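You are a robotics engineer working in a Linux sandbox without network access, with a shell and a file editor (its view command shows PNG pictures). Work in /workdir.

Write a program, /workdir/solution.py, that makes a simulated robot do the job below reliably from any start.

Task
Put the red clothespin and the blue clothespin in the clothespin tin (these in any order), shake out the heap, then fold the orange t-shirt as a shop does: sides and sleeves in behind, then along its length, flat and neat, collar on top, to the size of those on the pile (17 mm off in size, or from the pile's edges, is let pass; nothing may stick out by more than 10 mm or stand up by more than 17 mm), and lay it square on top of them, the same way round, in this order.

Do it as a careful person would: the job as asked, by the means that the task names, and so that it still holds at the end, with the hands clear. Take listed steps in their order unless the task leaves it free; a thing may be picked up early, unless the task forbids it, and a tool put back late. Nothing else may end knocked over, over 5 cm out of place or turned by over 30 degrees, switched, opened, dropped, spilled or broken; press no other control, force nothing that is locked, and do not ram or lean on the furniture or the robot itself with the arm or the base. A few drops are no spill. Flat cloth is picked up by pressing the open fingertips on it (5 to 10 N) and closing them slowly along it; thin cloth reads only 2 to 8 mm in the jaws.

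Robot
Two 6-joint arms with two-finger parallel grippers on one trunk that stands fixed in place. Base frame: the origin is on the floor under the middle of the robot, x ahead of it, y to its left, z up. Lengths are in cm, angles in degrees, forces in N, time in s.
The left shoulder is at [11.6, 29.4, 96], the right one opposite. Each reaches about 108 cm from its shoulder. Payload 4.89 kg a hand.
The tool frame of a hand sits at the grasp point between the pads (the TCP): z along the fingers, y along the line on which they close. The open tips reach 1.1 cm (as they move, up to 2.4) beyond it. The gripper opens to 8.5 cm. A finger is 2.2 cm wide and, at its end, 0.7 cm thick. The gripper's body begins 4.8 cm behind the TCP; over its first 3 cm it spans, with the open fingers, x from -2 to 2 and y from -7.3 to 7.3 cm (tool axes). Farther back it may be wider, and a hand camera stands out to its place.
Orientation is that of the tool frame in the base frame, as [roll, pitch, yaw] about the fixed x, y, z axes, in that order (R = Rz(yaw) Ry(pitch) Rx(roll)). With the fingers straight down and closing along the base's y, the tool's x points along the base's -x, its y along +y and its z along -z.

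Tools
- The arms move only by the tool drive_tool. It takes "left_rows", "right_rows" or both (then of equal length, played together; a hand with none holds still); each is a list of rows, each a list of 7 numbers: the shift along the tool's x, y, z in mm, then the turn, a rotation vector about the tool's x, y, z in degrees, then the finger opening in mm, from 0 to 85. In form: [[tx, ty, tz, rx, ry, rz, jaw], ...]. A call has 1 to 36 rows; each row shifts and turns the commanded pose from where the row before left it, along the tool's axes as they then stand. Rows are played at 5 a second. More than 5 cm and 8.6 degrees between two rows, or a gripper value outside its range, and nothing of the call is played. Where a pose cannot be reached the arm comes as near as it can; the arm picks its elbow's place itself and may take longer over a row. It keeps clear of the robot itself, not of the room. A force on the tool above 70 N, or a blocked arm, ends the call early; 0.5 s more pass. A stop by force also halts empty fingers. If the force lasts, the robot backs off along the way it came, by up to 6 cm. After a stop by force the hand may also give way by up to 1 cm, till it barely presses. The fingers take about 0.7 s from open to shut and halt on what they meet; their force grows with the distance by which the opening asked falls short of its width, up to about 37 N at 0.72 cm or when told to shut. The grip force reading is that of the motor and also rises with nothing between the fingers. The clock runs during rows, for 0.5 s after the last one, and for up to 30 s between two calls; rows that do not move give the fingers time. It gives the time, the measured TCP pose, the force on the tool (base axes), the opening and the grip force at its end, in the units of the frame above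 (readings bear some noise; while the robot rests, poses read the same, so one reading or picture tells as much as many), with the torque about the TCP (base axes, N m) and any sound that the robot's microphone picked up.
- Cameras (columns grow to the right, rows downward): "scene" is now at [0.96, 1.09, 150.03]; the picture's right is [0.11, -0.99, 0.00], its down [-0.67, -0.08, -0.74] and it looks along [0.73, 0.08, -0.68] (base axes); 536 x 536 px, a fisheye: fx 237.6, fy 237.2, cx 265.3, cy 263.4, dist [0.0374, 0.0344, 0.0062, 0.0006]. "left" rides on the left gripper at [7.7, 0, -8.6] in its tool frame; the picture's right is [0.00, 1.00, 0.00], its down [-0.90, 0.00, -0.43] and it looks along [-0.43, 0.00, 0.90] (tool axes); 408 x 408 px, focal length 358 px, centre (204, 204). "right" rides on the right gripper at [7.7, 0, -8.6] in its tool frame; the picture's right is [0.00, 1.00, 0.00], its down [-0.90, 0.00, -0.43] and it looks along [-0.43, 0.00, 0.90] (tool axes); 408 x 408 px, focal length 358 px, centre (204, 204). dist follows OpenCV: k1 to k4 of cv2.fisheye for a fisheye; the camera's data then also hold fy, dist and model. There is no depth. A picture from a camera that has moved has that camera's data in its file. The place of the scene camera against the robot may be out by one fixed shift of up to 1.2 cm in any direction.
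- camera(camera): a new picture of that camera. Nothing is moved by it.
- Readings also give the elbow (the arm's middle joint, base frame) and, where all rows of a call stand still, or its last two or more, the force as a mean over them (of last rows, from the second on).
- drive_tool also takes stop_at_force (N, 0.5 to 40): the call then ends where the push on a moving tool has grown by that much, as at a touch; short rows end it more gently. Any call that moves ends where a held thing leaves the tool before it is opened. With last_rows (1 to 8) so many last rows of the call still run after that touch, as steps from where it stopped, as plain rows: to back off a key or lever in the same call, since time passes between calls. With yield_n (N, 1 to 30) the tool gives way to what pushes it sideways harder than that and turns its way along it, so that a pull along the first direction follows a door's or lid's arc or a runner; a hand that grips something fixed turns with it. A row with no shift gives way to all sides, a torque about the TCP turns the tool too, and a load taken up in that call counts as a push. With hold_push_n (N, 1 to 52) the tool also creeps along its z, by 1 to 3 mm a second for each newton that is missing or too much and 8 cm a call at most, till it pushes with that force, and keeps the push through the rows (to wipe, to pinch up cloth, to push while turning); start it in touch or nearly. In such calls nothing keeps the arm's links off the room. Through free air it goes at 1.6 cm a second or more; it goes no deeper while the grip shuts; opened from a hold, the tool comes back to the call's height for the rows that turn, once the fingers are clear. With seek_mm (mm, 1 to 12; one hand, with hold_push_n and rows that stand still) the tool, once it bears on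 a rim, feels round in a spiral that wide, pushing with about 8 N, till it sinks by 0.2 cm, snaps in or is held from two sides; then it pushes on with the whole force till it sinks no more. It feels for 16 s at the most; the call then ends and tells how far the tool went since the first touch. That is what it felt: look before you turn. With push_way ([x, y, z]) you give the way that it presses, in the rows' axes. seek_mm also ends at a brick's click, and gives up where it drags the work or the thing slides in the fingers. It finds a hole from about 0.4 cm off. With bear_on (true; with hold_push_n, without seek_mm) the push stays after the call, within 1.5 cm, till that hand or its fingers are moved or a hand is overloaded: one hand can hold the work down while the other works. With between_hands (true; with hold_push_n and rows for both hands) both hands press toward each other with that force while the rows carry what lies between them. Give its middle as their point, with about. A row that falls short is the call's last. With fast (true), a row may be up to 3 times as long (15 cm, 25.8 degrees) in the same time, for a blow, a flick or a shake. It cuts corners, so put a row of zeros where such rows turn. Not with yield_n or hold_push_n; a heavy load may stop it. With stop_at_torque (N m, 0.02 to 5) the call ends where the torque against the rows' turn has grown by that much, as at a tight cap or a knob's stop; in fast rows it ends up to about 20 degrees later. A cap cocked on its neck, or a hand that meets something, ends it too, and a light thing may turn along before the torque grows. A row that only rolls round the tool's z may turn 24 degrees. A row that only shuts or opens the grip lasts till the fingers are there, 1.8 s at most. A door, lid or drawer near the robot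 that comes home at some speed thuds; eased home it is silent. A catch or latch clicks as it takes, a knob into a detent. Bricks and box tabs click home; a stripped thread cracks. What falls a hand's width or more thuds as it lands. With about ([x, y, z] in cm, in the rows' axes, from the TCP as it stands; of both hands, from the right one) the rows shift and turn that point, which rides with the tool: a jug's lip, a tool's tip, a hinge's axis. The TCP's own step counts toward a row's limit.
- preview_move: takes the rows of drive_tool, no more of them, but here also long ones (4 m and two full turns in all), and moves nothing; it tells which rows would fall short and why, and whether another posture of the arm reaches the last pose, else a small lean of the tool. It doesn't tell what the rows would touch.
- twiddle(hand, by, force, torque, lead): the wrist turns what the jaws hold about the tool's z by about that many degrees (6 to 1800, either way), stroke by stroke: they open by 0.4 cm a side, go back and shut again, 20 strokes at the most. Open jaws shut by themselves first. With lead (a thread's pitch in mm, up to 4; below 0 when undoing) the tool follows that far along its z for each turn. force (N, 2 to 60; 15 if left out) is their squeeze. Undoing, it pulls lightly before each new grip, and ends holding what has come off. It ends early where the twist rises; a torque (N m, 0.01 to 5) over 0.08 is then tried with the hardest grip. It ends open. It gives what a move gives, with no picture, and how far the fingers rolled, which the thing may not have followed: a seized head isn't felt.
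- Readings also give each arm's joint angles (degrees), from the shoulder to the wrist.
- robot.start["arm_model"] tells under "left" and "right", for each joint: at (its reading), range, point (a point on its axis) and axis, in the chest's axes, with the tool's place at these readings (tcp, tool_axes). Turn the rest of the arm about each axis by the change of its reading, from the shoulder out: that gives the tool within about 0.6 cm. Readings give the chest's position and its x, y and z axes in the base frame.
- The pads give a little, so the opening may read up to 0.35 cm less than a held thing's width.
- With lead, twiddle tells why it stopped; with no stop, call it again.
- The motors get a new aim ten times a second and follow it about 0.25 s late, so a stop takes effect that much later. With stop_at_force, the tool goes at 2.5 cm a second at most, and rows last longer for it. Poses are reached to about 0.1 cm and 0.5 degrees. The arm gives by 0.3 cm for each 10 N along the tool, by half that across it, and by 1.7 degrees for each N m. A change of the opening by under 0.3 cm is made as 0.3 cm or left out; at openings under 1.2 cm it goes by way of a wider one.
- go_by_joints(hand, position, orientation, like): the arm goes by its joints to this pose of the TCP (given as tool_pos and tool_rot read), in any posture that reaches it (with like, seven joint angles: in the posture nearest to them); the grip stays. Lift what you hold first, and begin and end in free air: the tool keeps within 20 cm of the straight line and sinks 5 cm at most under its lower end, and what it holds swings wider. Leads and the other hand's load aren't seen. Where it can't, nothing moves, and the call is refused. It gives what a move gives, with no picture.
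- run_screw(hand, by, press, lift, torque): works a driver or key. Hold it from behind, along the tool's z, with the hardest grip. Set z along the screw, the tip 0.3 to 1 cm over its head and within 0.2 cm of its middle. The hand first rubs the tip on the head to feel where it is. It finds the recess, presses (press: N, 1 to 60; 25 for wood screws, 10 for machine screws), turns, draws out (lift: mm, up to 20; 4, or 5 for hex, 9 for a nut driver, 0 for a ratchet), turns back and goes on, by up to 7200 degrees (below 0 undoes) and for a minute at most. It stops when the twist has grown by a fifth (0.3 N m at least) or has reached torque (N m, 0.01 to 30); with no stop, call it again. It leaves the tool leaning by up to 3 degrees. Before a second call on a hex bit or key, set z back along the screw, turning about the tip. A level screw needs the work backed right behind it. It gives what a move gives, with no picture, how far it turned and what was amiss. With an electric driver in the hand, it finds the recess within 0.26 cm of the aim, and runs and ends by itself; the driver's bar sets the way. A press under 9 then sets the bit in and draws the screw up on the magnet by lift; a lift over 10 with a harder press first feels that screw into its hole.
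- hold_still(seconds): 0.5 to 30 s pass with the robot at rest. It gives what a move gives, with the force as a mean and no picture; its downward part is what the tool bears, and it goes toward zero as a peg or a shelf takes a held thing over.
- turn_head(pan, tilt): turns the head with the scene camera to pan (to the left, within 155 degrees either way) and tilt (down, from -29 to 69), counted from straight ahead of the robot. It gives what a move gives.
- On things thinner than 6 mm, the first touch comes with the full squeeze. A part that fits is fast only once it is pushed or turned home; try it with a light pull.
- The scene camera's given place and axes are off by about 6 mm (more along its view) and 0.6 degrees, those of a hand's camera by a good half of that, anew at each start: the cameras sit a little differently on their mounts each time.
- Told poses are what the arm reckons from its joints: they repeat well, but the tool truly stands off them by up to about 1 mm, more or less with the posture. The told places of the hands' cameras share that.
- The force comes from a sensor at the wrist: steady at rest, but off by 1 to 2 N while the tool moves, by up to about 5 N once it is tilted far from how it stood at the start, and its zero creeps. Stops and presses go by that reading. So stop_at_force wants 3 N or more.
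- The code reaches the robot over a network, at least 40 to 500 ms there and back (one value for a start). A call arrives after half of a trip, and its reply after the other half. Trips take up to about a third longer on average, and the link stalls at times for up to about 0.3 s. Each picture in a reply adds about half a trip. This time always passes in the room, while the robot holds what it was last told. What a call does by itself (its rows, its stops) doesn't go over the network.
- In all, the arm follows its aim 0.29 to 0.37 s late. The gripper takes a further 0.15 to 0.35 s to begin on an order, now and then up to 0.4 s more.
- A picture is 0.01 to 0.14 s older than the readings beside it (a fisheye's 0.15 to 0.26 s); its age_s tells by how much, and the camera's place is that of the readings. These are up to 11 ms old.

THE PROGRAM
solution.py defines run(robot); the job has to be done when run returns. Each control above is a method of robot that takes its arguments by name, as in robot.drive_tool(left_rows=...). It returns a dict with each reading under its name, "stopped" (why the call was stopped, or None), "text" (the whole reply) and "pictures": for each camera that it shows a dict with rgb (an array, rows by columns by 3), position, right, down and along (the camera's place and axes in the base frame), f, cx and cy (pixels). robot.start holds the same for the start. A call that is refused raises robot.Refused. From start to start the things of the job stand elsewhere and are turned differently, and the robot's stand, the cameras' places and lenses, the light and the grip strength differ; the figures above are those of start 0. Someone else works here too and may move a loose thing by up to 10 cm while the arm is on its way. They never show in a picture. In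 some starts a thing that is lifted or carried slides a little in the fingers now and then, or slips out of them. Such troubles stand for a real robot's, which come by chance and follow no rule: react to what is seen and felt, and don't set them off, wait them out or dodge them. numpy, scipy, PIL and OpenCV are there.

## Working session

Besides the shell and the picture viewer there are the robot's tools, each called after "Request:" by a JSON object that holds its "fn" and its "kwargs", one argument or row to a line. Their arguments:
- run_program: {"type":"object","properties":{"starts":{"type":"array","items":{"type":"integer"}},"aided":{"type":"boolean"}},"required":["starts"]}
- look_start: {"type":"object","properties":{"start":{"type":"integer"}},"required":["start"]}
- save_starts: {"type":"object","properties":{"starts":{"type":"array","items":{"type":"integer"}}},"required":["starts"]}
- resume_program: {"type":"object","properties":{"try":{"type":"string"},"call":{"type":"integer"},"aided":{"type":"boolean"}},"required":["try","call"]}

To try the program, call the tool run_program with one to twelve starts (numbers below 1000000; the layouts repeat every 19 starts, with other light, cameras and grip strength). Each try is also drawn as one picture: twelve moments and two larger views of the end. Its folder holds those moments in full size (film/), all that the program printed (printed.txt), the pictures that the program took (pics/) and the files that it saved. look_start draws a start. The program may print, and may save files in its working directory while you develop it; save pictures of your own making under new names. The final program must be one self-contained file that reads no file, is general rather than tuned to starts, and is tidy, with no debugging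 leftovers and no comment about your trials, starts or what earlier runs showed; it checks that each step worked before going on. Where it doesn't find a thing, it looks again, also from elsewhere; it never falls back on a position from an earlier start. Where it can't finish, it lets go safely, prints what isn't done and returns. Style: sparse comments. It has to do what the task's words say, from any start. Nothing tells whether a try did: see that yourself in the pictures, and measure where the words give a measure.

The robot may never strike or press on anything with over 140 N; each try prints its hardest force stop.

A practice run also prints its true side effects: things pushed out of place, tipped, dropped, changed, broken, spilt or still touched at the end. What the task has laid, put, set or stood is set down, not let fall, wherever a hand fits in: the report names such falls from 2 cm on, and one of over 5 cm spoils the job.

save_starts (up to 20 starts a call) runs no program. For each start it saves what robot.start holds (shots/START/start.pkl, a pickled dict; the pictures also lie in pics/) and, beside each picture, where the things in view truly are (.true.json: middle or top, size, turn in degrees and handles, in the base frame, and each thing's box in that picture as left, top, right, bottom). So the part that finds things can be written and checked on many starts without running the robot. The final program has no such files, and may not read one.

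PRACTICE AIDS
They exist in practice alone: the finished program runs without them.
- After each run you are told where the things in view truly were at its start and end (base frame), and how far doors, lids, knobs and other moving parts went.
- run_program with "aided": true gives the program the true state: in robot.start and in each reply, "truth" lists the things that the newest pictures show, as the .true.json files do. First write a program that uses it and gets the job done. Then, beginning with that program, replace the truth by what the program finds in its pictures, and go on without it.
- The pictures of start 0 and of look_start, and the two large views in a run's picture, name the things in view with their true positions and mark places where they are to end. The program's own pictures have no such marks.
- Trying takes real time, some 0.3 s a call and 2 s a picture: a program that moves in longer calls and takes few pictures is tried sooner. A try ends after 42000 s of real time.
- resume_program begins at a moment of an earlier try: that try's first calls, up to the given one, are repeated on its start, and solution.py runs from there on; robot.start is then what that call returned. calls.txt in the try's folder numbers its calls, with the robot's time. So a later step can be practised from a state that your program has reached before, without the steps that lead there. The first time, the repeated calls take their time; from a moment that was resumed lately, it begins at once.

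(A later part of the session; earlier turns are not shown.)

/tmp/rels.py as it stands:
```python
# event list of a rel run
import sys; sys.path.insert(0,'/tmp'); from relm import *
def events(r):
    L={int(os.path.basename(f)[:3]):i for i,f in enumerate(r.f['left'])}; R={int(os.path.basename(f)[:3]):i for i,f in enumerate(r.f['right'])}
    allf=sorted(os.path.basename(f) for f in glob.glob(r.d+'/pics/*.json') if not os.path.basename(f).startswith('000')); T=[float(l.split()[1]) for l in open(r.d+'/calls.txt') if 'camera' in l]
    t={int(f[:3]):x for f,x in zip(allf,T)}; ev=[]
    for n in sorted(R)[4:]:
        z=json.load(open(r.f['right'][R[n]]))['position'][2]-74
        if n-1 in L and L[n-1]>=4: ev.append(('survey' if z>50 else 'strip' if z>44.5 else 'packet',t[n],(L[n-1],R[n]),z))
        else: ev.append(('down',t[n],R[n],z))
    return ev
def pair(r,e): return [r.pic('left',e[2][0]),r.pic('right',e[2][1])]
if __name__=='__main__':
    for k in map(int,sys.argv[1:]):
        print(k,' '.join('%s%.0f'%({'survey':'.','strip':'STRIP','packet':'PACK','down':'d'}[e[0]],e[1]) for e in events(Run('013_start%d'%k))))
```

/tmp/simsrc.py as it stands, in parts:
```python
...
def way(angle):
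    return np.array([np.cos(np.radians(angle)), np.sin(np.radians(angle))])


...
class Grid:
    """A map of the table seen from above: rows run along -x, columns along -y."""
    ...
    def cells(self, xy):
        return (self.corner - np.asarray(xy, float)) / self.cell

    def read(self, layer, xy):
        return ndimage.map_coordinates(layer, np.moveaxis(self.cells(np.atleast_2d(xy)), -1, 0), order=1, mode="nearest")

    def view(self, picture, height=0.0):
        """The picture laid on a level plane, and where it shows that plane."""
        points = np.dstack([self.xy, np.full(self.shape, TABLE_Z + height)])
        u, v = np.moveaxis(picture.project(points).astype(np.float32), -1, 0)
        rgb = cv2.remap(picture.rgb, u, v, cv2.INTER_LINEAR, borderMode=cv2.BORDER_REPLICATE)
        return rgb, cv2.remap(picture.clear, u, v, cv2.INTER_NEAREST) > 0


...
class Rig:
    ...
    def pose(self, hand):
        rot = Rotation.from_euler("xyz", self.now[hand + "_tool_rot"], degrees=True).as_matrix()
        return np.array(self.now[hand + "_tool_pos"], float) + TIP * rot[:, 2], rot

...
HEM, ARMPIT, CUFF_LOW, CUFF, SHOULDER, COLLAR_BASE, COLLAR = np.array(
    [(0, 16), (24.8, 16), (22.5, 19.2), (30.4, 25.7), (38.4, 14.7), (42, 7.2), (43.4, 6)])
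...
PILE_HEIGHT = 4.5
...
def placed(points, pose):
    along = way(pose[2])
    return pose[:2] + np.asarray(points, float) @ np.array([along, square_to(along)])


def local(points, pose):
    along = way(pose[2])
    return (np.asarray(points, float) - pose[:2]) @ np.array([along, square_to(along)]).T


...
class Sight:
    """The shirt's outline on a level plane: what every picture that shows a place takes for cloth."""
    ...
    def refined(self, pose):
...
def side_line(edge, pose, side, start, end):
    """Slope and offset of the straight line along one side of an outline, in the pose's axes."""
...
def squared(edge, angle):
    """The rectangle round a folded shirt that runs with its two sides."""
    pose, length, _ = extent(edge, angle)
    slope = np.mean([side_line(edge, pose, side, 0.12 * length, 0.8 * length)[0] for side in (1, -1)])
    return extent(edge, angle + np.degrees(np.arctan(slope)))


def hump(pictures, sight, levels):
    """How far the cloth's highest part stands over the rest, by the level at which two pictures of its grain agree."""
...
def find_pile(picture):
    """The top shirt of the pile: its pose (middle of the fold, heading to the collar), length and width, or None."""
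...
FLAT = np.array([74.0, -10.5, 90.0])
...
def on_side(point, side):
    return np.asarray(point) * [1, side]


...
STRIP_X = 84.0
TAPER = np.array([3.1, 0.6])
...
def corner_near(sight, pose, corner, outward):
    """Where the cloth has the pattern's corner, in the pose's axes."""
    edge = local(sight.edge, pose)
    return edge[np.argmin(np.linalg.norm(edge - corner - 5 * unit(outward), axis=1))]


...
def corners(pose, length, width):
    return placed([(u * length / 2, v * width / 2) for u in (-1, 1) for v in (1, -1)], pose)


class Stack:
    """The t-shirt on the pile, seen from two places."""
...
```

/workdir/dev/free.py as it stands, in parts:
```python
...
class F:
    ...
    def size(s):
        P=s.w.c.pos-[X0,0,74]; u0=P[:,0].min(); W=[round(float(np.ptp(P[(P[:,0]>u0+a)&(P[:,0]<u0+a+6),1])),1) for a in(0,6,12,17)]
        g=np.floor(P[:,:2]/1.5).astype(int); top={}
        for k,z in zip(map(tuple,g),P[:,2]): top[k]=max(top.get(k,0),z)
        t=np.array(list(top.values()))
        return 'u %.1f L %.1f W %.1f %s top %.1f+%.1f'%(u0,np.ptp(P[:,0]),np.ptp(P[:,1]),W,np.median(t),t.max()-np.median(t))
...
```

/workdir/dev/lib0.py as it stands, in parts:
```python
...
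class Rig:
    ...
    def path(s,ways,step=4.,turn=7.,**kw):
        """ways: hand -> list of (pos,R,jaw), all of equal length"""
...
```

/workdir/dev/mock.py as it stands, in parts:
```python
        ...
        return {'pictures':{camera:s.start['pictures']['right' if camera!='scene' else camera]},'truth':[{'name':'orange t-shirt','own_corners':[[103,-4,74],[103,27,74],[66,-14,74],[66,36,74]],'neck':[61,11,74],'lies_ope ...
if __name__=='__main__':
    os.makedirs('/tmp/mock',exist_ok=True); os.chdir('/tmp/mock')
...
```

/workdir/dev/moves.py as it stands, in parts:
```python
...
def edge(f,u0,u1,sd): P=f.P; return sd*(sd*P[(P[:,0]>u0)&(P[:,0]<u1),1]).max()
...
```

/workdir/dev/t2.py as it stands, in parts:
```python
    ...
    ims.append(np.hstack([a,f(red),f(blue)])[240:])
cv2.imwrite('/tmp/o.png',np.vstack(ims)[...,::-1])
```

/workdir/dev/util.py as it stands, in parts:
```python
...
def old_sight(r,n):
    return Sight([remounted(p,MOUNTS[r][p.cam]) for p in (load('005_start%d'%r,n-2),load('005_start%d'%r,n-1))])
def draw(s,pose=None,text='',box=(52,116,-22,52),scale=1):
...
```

```bash
cd /workdir/runs; cat > /tmp/relsheet.py <<'E'
import sys; sys.path.insert(0,'/tmp'); from rels import *
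def attempts(r):
    ev=events(r); out=[]
    for i,e in enumerate(ev):
        if e[0]=='strip' and i+6<len(ev)+1 and ev[i+1][0]=='packet':
            j=i+2
            while j+1<len(ev) and not(ev[j][0]==ev[j+1][0]=='down' and ev[j+1][1]-ev[j][1]<5): j+=1
            out.append(dict(ready=ev[i-2],half=ev[i-1],strip=e,packet=ev[i+1],pile=ev[j-1],stack=(ev[j],ev[j+1])))
    return out
def top(p,box,h,cell=.17):
    g=Grid(box,cell); return np.ascontiguousarray(np.clip(g.view(p,h)[0]*1.15,0,255).astype(np.uint8)[...,::-1])
def merged(ps,box,h,cell):
    g=Grid(box,cell); (a,sa),(b,sb)=[g.view(p,h) for p in ps]; w=np.where(sa&sb,.5,sa*1.)[...,None]; return np.ascontiguousarray(np.clip((a*w+b*(1-w))*1.15,0,255).astype(np.uint8)[...,::-1])
if __name__=='__main__':
  rows=[]
  for k in map(int,sys.argv[2:]):
    r=Run(sys.argv[1]+'_start%d'%k)
    for n,a in enumerate(attempts(r)):
        ims=[merged(pair(r,a['ready']),(56,104,-16,38),.3,.2),merged(pair(r,a['half']),(56,104,-16,38),.3,.2),merged(pair(r,a['strip']),(68,100,-16,38),.5,.2),merged(pair(r,a['packet']),(68,100,4,38),.9,.1334)]
        f=find_pile(r.pic('right',a['pile'][2])); p0=np.r_[placed((f[1]/2,0),f[0]),f[0][2]]; box=(p0[0]-16,p0[0]+16,p0[1]-15,p0[1]+15); im=top(r.pic('right',a['stack'][0][2]),box,6,.1334); g=Grid(box,.1334)
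        cv2.polylines(im,[np.round(g.cells(corners(p0,22.9,18.9)[[0,1,3,2]])[:,::-1]).astype(np.int32)],1,(255,255,0),1); ims.append(im)
        ims=[np.pad(i,((0,241-len(i)),(0,0),(0,0))) for i in ims]; row=np.hstack(ims); cv2.putText(row,'%d.%d'%(k,n),(2,16),0,.6,(0,255,255),2); rows.append(row)
  w=min(x.shape[1] for x in rows); cv2.imwrite('/tmp/o.png',np.vstack([x[:,:w] for x in rows]))
E
python3 /tmp/relsheet.py 013 57 59 62
```

```text
(no output)
```

View /tmp/o.png

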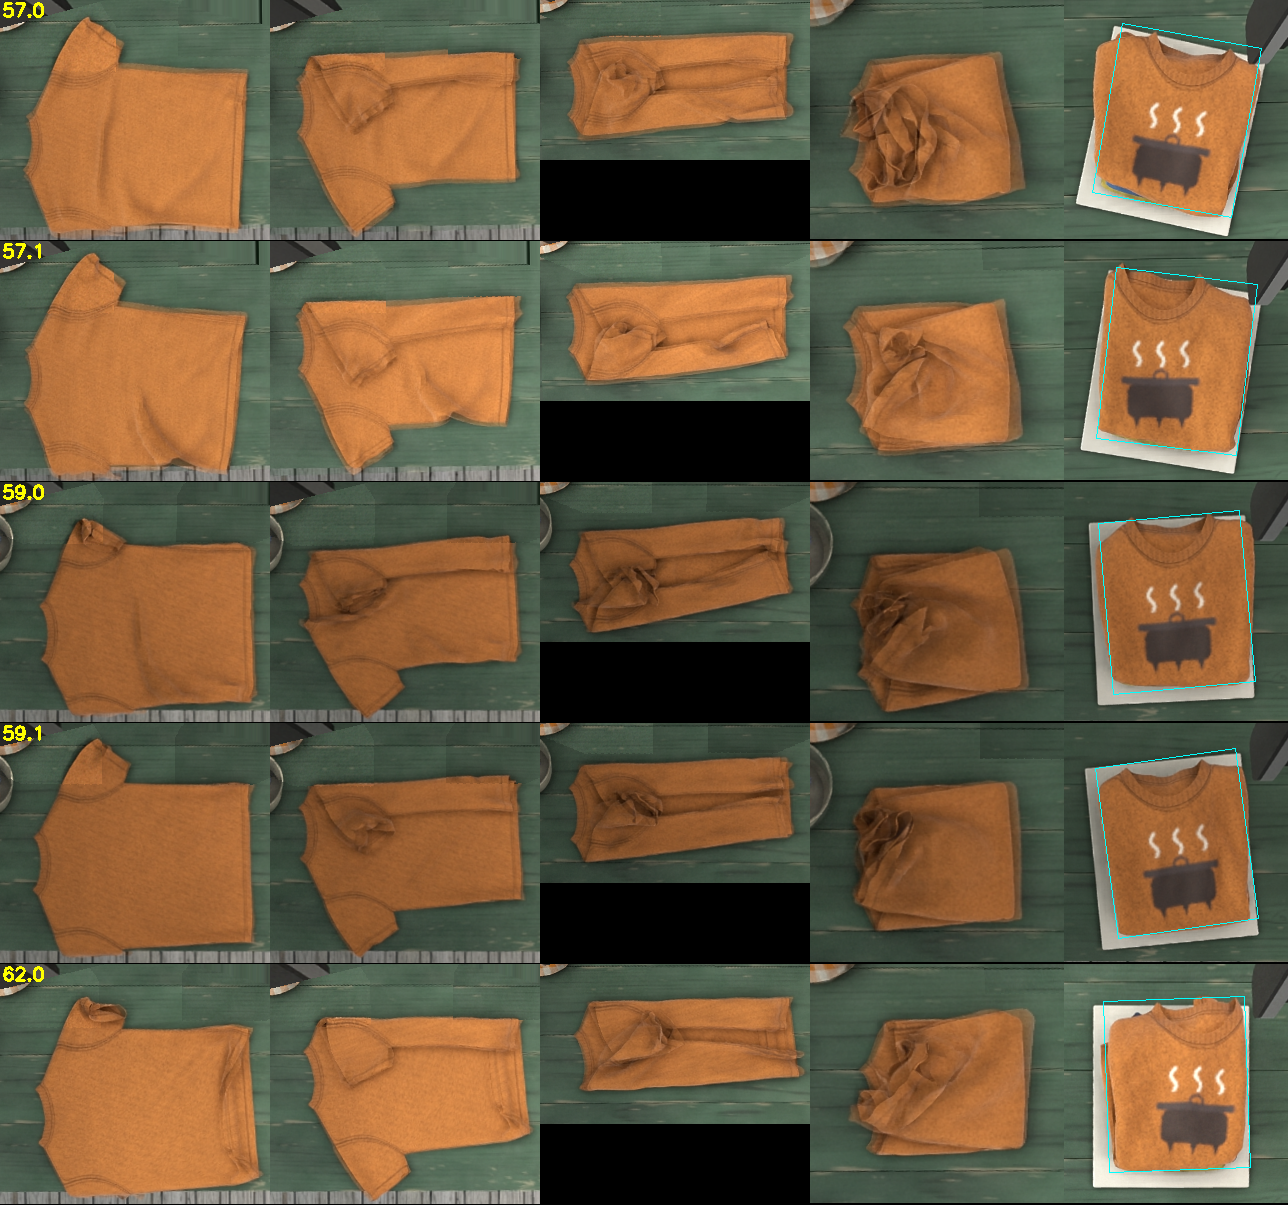

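```bash
cd /workdir/runs; python3 /tmp/relsheet.py 013 60 65; cp /tmp/o.png /tmp/o1.png; python3 /tmp/relsheet.py 013 66 63 64 55; cp /tmp/o.png /tmp/o2.png; cat > /tmp/relnum.py <<'E'
import sys; sys.path.insert(0,'/tmp'); from relsheet import *
np.set_printoptions(suppress=True,linewidth=200)
def lines(edge,pose,marks,half=3): 
    a,c=local(edge,pose).T
    return np.array([[np.median(c[(abs(a-m)<half)&(s*c>3)]) if ((abs(a-m)<half)&(s*c>3)).any() else np.nan for m in marks] for s in(-1,1)])
for k in map(int,sys.argv[2:]):
    r=Run(sys.argv[1]+'_start%d'%k)
    for n,a in enumerate(attempts(r)):
        s0=Sight(pair(r,a['ready'])); p0=s0.refined(FLAT+[1,0,2]); p0=s0.refined(p0); W=18.85; marks=np.array([0,40.]); widths=W-TAPER
        angle=p0[2]+np.clip(92-p0[2],-8,8); x,y=placed((30,0),p0); goal=np.r_[(max(STRIP_X,x+2),y+np.clip(FLAT[1]-.5-p0[1],-2,2))-30*way(angle),angle]
        cuff,hem=(corner_near(s0,p0,*on_side(pr,-1)) for pr in((CUFF,(.1,1)),(HEM,(-1,1))))
        s1=Sight(pair(r,a['half'])); p1=s1.refined(goal); e=np.polyval(side_line(s1.edge,p1,-1,4,37),marks); eg=np.polyval(side_line(s1.edge,goal,-1,4,37),marks)
        cuff2,hem2=(corner_near(s1,p1,*on_side(pr,1)) for pr in((CUFF,(.1,1)),(HEM,(-1,1))))
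        s2=Sight(pair(r,a['strip']),.5); st,sl,sw=squared(s2.edge,p1[2]); L=lines(s2.edge,st,[4,14,22,30,36],2)
        s3=Sight(pair(r,a['packet']),.9); pk,pl,pw=squared(s3.edge,st[2])
        f=find_pile(r.pic('right',a['pile'][2])); pile=np.r_[placed((f[1]/2,0),f[0]),f[0][2]]
        q=[r.pic('right',e_[2]) for e_ in a['stack']]; sol.look_down=lambda *a: q.pop(0); sol.show=lambda *a:0
        class H: truth={}
        S=Stack(H,pile); ee=local(S.sight.edge,pile); L2=lines(S.sight.edge,pile,[-8,-3,2,6],1.5)
        with contextlib.redirect_stdout(io.StringIO()): hp=hump(S.pictures,S.sight,PILE_HEIGHT+np.arange(1,6,.15))
        print('%d.%d'%(k,n),'drag %.1f'%(placed((30,0),goal)[0]-x),'cuff',(cuff-on_side(CUFF,-1)).round(1),'hem',(hem-on_side(HEM,-1)).round(1),'| pose-goal',local(placed([(0,0),(40,0)],p1),goal)[:,1].round(1),'edge(goal)',(eg+widths/2).round(1),'far',(e+widths/2).round(1),'| cuff2',(cuff2-CUFF).round(1),'hem2',(hem2-HEM).round(1))
        print('      strip %.1f x %.1f'%(sl,sw),'w',(L[1]-L[0]).round(1),'pack %.1f x %.1f turn %+.1f'%(pl,pw,pk[2]-st[2]),'| stack',S.size.round(1),'w',(L2[1]-L2[0]).round(1),'mid',L2.mean(0).round(1),'off',local(S.pose[:2],pile).round(1),'turn %+.1f hump %.1f pile %.0f'%(S.pose[2]-pile[2],hp,pile[2]),flush=True)
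E
python3 /tmp/relnum.py 013 $(seq 55 66) 2>&1 | grep -v Warn
```

```text
55.0 drag 8.0 cuff [-0.2  0.6] hem [-0.2  0.8] | pose-goal [0.1 1.3] edge(goal) [-0.9  1.1] far [-1.1 -0.2] | cuff2 [-0.3 -0.4] hem2 [1.2 0.2]
      strip 43.0 x 18.6 w [15.5 16.9 17.5 18.2 18.3] pack 20.7 x 18.9 turn -0.4 | stack [22.5 18.7] w [18.2 18.4 18.6 18.4] mid [0.  0.1 0.2 0.2] off [-0.3  0.2] turn +0.8 hump 0.9 pile -2
56.0 drag 8.8 cuff [-0.5  1. ] hem [0.  0.1] | pose-goal [0.2 0.1] edge(goal) [-0.4  0.7] far [-0.6  0.6] | cuff2 [ 1.9 -0.3] hem2 [ 0.5 -1. ]
      strip 43.7 x 18.7 w [15.9 17.3 17.6 18.  18.5] pack 21.3 x 18.6 turn -1.5 | stack [23.4 19. ] w [16.9 17.9 18.8 18.9] mid [0.4 0.4 0.3 0.1] off [-0.1  0.2] turn -1.0 hump 1.2 pile 5
57.0 drag 9.4 cuff [ 1.7 -0.1] hem [-0.1  0.3] | pose-goal [ 0.7 -0.2] edge(goal) [-0.8  0.8] far [-1.5  0.9] | cuff2 [1.1 0.1] hem2 [-0.1 -0.5]
      strip 44.2 x 18.3 w [16.  16.7 16.9 17.5 18.1] pack 20.4 x 19.1 turn -2.3 | stack [23.2 21.6] w [17.7 19.2 20.9 21.5] mid [0.4 0.7 1.  1. ] off [-0.6  0.7] turn +2.7 hump 0.8 pile -10
57.1 drag 8.6 cuff [ 0.2 -0.4] hem [-0.   1.3] | pose-goal [ 1.4 -0.9] edge(goal) [0.4 2.1] far [-1.1  3. ] | cuff2 [ 0.4 -0.2] hem2 [ 1.2 -0.7]
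      strip 43.9 x 18.3 w [15.7 16.4 17.1 17.6 18. ] pack 20.4 x 18.6 turn -0.7 | stack [24.1 19.8] w [18.  19.4 19.1 19.5] mid [0.3 0.2 0.5 0.6] off [0.4 0.4] turn +2.4 hump 0.9 pile -7
58.0 drag 7.4 cuff [0.1 0.6] hem [-0.   1.2] | pose-goal [0.5 0.6] edge(goal) [0.8 0.7] far [0.3 0.1] | cuff2 [ 0.7 -0.5] hem2 [ 0.4 -0.6]
      strip 43.2 x 18.5 w [15.8 17.4 17.8 18.2 18.3] pack 20.5 x 18.5 turn -0.6 | stack [22.2 19. ] w [17.6 18.4 18.9 18.9] mid [ 0.2  0.  -0.1 -0.3] off [-0.6 -0.1] turn -1.8 hump 0.6 pile 16
59.0 drag 8.8 cuff [2.5 4.3] hem [0.6 1. ] | pose-goal [0.5 1.4] edge(goal) [-1.1  3.6] far [-1.5  2.1] | cuff2 [ 0.5 -0.3] hem2 [ 0.8 -0. ]
      strip 43.2 x 19.9 w [15.  17.1 17.7 18.7 19.5] pack 21.1 x 20.7 turn -2.8 | stack [23.2 20.7] w [18.1 19.3 20.2 20.3] mid [ 0.3  0.3  0.1 -0.2] off [ 0.1 -0. ] turn -1.2 hump 1.2 pile 5
59.1 drag 8.6 cuff [-0.2  0.3] hem [0.1 0.7] | pose-goal [0.5 1.1] edge(goal) [-0.9  1.7] far [-1.4  0.6] | cuff2 [ 2.1 -0.5] hem2 [ 0.2 -0.5]
      strip 44.0 x 19.1 w [15.8 16.7 17.4 18.2 18.8] pack 21.1 x 18.8 turn -1.6 | stack [22.4 19.3] w [17.4 18.1 18.9 19.1] mid [ 0.4  0.2 -0.1 -0.3] off [-0.5  0.1] turn -3.3 hump 1.3 pile 8
60.0 drag 10.5 cuff [-1.8  1.7] hem [ 0.9 -0.7] | pose-goal [-2.1  2.2] edge(goal) [-1.9  4.1] far [0.2 1.6] | cuff2 [-0.1 -0.5] hem2 [1.9 0.3]
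      strip 42.5 x 18.1 w [15.7 16.9 17.4 18.  17.8] pack 20.1 x 18.6 turn +0.6 | stack [23.1 20.9] w [18.4 19.4 20.7 20.7] mid [-0.1 -0.1 -0.6 -0.9] off [-0.6 -0.5] turn -4.2 hump 0.8 pile -8
60.1 drag 8.7 cuff [-0.4  0.5] hem [-0.5  1.6] | pose-goal [ 1.3 -0.3] edge(goal) [-0.8  1.3] far [-2.1  1.6] | cuff2 [1.7 0. ] hem2 [ 0.1 -0.3]
      strip 43.8 x 18.6 w [15.5 16.4 17.1 17.7 18.3] pack 20.0 x 18.7 turn -1.0 | stack [22.6 18.5] w [16.9 17.9 18.2 18. ] mid [ 0.2 -0.   0.1 -0.1] off [-0.6  0. ] turn +0.5 hump 1.3 pile -6
61.0 drag 12.9 cuff [0.4 1. ] hem [-0.7  0.3] | pose-goal [1.2 0.5] edge(goal) [0.  0.2] far [-1.3 -0.4] | cuff2 [1.5 0.5] hem2 [ 0.3 -1.2]
      strip 43.5 x 18.5 w [16.4 16.8 17.6 17.6 17.8] pack 21.5 x 18.1 turn +0.4 | stack [23.3 18.4] w [17.4 17.7 18.2 18.2] mid [ 0.2  0.2  0.1 -0. ] off [0.3 0.1] turn -1.5 hump 1.0 pile 5
62.0 drag 10.1 cuff [1.4 2.1] hem [-0.   1.3] | pose-goal [0.5 2. ] edge(goal) [-0.3 -0.4] far [-0.7 -2.4] | cuff2 [ 0.8 -0.6] hem2 [-0.  -1.8]
      strip 43.8 x 17.8 w [15.4 16.3 17.  16.8 17.4] pack 22.4 x 18.3 turn +0.9 | stack [23.  19.1] w [16.7 17.8 18.7 18. ] mid [ 0.1  0.1  0.3 -0.1] off [0.2 0.2] turn +1.7 hump 0.7 pile 2
Traceback (most recent call last):
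  File "/tmp/relnum.py", line 12, in <module>
    s1=Sight(pair(r,a['half'])); p1=s1.refined(goal); e=np.polyval(side_line(s1.edge,p1,-1,4,37),marks); eg=np.polyval(side_line(s1.edge,goal,-1,4,37),marks)
             ~~~~^^^^^^^^^^^^^
  File "/tmp/rels.py", line 12, in pair
    def pair(r,e): return [r.pic('left',e[2][0]),r.pic('right',e[2][1])]
                                        ~~~~^^^
TypeError: 'int' object is not subscriptableTraceback (most recent call last):
  File "/tmp/relsheet.py", line 19, in <module>
    ims=[merged(pair(r,a['ready']),(56,104,-16,38),.3,.2),merged(pair(r,a['half']),(56,104,-16,38),.3,.2),merged(pair(r,a['strip']),(68,100,-16,38),.5,.2),merged(pair(r,a['packet']),(68,100,4,38),.9,.1334)]
                                                                 ~~~~^^^^^^^^^^^^^
  File "/tmp/rels.py", line 12, in pair
    def pair(r,e): return [r.pic('left',e[2][0]),r.pic('right',e[2][1])]
                                        ~~~~^^^
TypeError: 'int' object is not subscriptable
```

View /tmp/o1.png

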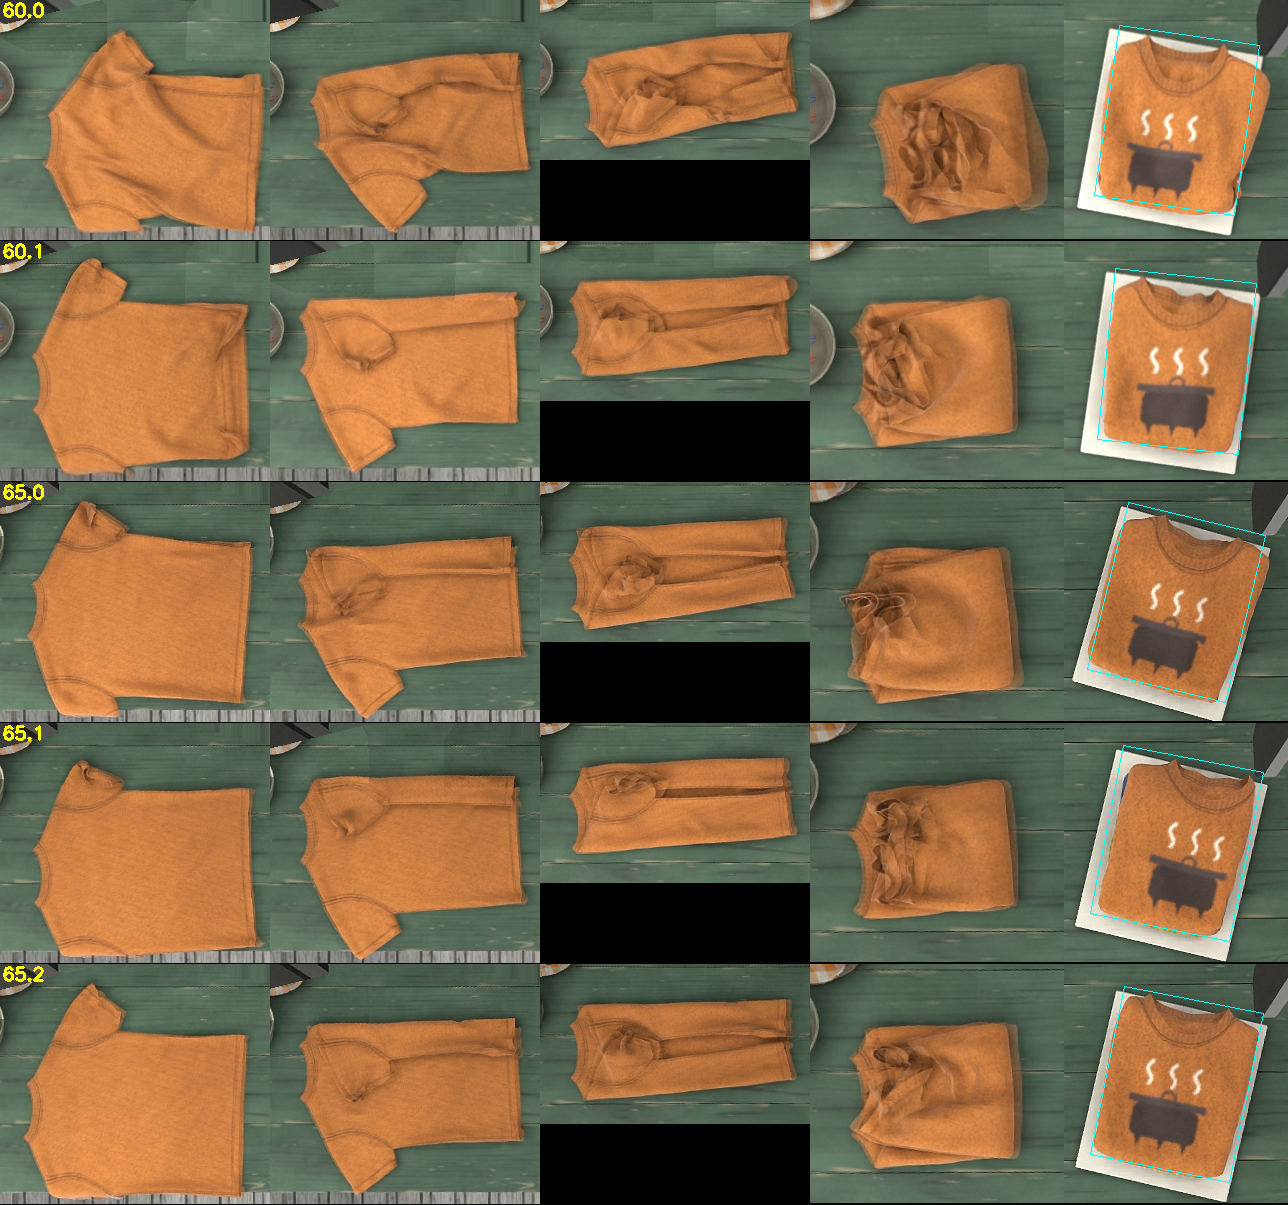

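View /tmp/o2.png

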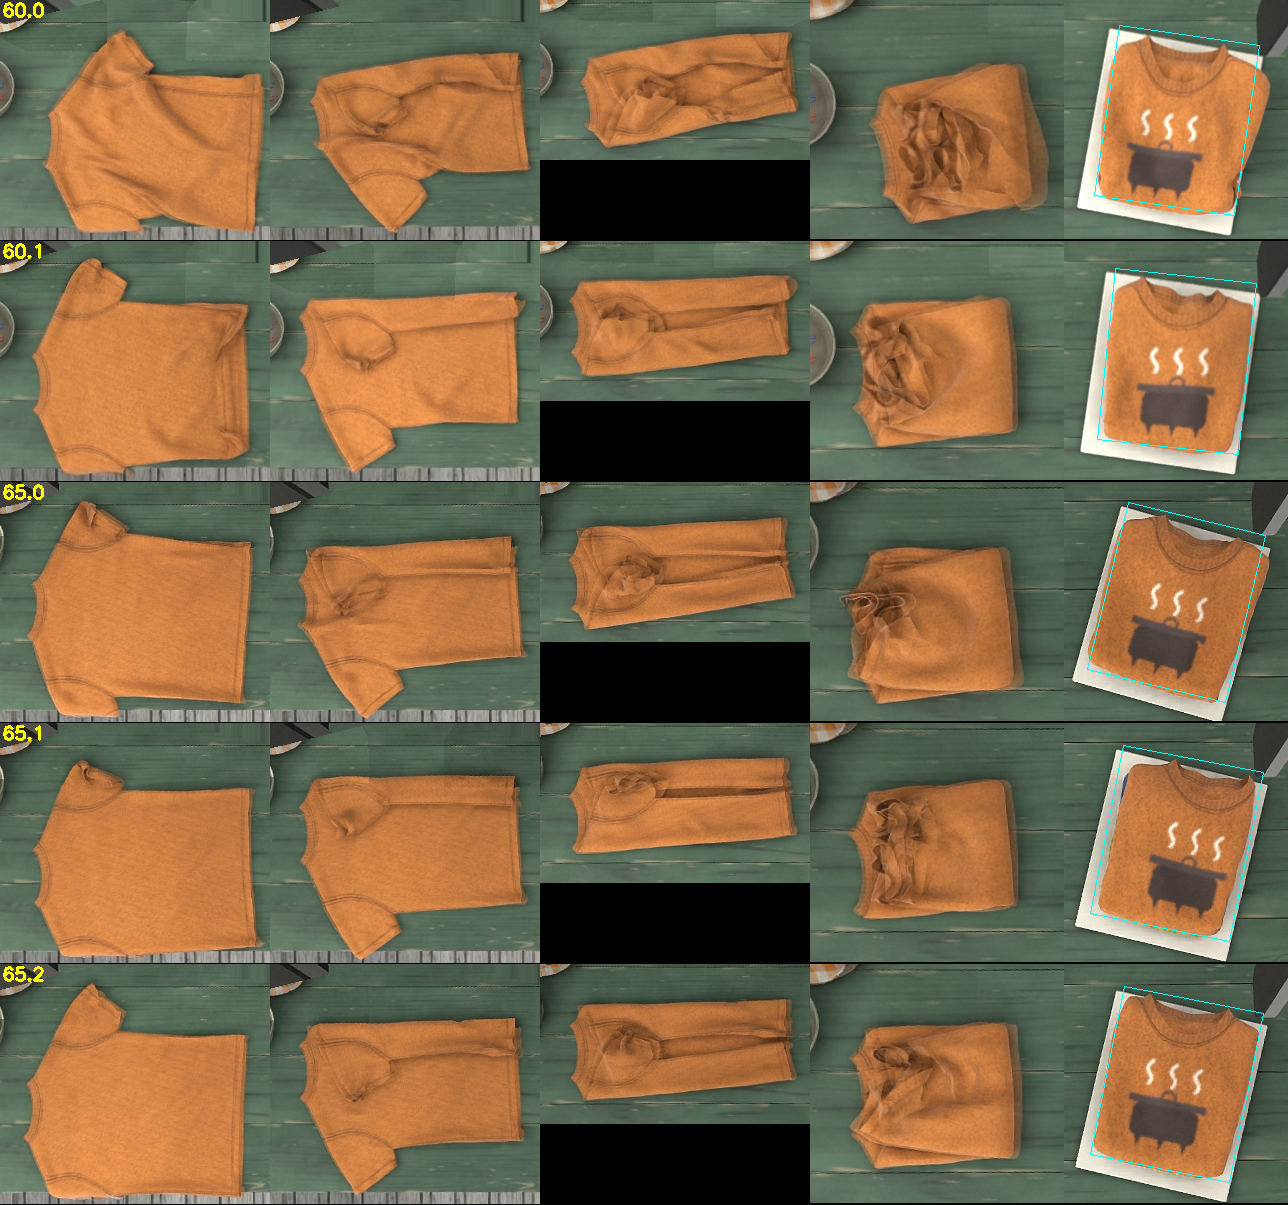

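```bash
cd /workdir/runs; python3 - <<'E'
s=open('/tmp/rels.py').read()
s=s.replace("""        if n-1 in L and L[n-1]>=4: ev.append(('survey' if z>50 else 'strip' if z>44.5 else 'packet',t[n],(L[n-1],R[n]),z))""","""        m=max(x for x in t if x<n)
        if m in L and L[m]>=4 and t[n]-t[m]<1.5: ev.append(('survey' if z>50 else 'strip' if z>44.5 else 'packet',t[n],(L[m],R[n]),z))""")
open('/tmp/rels.py','w').write(s)
E
python3 /tmp/relsheet.py 013 66 63 64 56; python3 /tmp/relnum.py 013 63 64 65 66 2>&1 | grep -v Warn
```

```text
63.0 drag 10.2 cuff [-0.3  0.2] hem [-0.3 -0. ] | pose-goal [ 0.5 -0.2] edge(goal) [0.6 0.5] far [0.1 0.7] | cuff2 [ 0.8 -0.8] hem2 [-0.1 -0.2]
      strip 43.6 x 18.3 w [16.7 17.  17.7 17.8 18. ] pack 21.5 x 18.6 turn +1.3 | stack [22.7 19.4] w [17.9 18.5 19.3 19.3] mid [0.5 0.7 0.8 0.8] off [-0.3  0.7] turn +1.8 hump 0.9 pile 12
64.0 drag 9.9 cuff [0.8 1.8] hem [-0.  -0.3] | pose-goal [1.1 0.9] edge(goal) [-0.7  2.3] far [-1.8  1.4] | cuff2 [ 1.4 -0.5] hem2 [-0.2 -0.9]
      strip 44.1 x 18.7 w [15.7 17.1 17.6 18.  18.4] pack 21.2 x 19.0 turn +0.2 | stack [22.4 19.5] w [17.4 18.3 19.4 18.9] mid [0.4 0.5 0.6 0.3] off [-0.6  0.5] turn +1.2 hump 0.7 pile 17
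65.0 drag 6.2 cuff [2.8 3.9] hem [0.4 0.2] | pose-goal [-0.1  1.7] edge(goal) [-0.2  2.4] far [-0.1  0.7] | cuff2 [ 1.2 -0.2] hem2 [ 0.1 -0.3]
      strip 43.6 x 20.0 w [15.8 17.3 18.  18.6 19.6] pack 20.9 x 20.2 turn -3.1 | stack [22.5 20. ] w [18.4 19.  19.6 20. ] mid [ 0.6  0.2 -0.3 -0.5] off [-0.4  0. ] turn -4.9 hump 1.2 pile -14
65.1 drag 10.2 cuff [2.  3.2] hem [-0.   0.3] | pose-goal [1.7 1.5] edge(goal) [-0.6 -0.3] far [-2.3 -1.8] | cuff2 [ 1.1 -0.4] hem2 [-0.2 -0.8]
      strip 43.5 x 17.2 w [15.7 16.5 16.5 16.5 17. ] pack 20.5 x 17.1 turn +0.9 | stack [22.6 17. ] w [16.4 16.5 17.  16.7] mid [ 0.4  0.1 -0.3 -0.4] off [-0.1 -0.1] turn -3.8 hump 1.2 pile -11
65.2 drag 9.8 cuff [ 0.1 -0.1] hem [0.  0.1] | pose-goal [0.3 0. ] edge(goal) [-0.1  0.8] far [-0.4  0.9] | cuff2 [ 1.3 -0.2] hem2 [-0.2 -0.3]
      strip 43.6 x 18.8 w [16.1 16.8 17.7 18.1 18.5] pack 21.0 x 18.5 turn -1.0 | stack [23.1 18.7] w [17.5 18.1 18.5 18.4] mid [0.4 0.3 0.1 0.1] off [-0.1  0.3] turn -1.8 hump 0.7 pile -11
66.0 drag 7.4 cuff [0.2 1.3] hem [0.3 1.2] | pose-goal [0.7 0.8] edge(goal) [0.6 0.4] far [-0.1 -0.4] | cuff2 [ 1.  -0.2] hem2 [ 0.6 -2.8]
      strip 43.2 x 19.0 w [16.6 17.1 17.6 18.2 18.9] pack 21.3 x 19.1 turn +3.4 | stack [22.5 18.3] w [16.5 18.  18.1 17.9] mid [-0.3 -0.1 -0.2 -0.6] off [-0.2 -0.2] turn -2.6 hump 1.6 pile -9
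66.1 drag 7.9 cuff [0.2 0.4] hem [0.2 0.4] | pose-goal [1.5 0.5] edge(goal) [-0.3  0.1] far [-1.8 -0.4] | cuff2 [ 1.1 -0.4] hem2 [ 0.2 -0.6]
      strip 43.4 x 18.5 w [16.  16.8 17.7 17.8 18.3] pack 21.1 x 18.3 turn +0.2 | stack [23.  18.5] w [17.4 17.7 18.4 18.3] mid [-0.1 -0.2 -0.2 -0.2] off [-0.1 -0.2] turn -0.8 hump 1.1 pile -7
```

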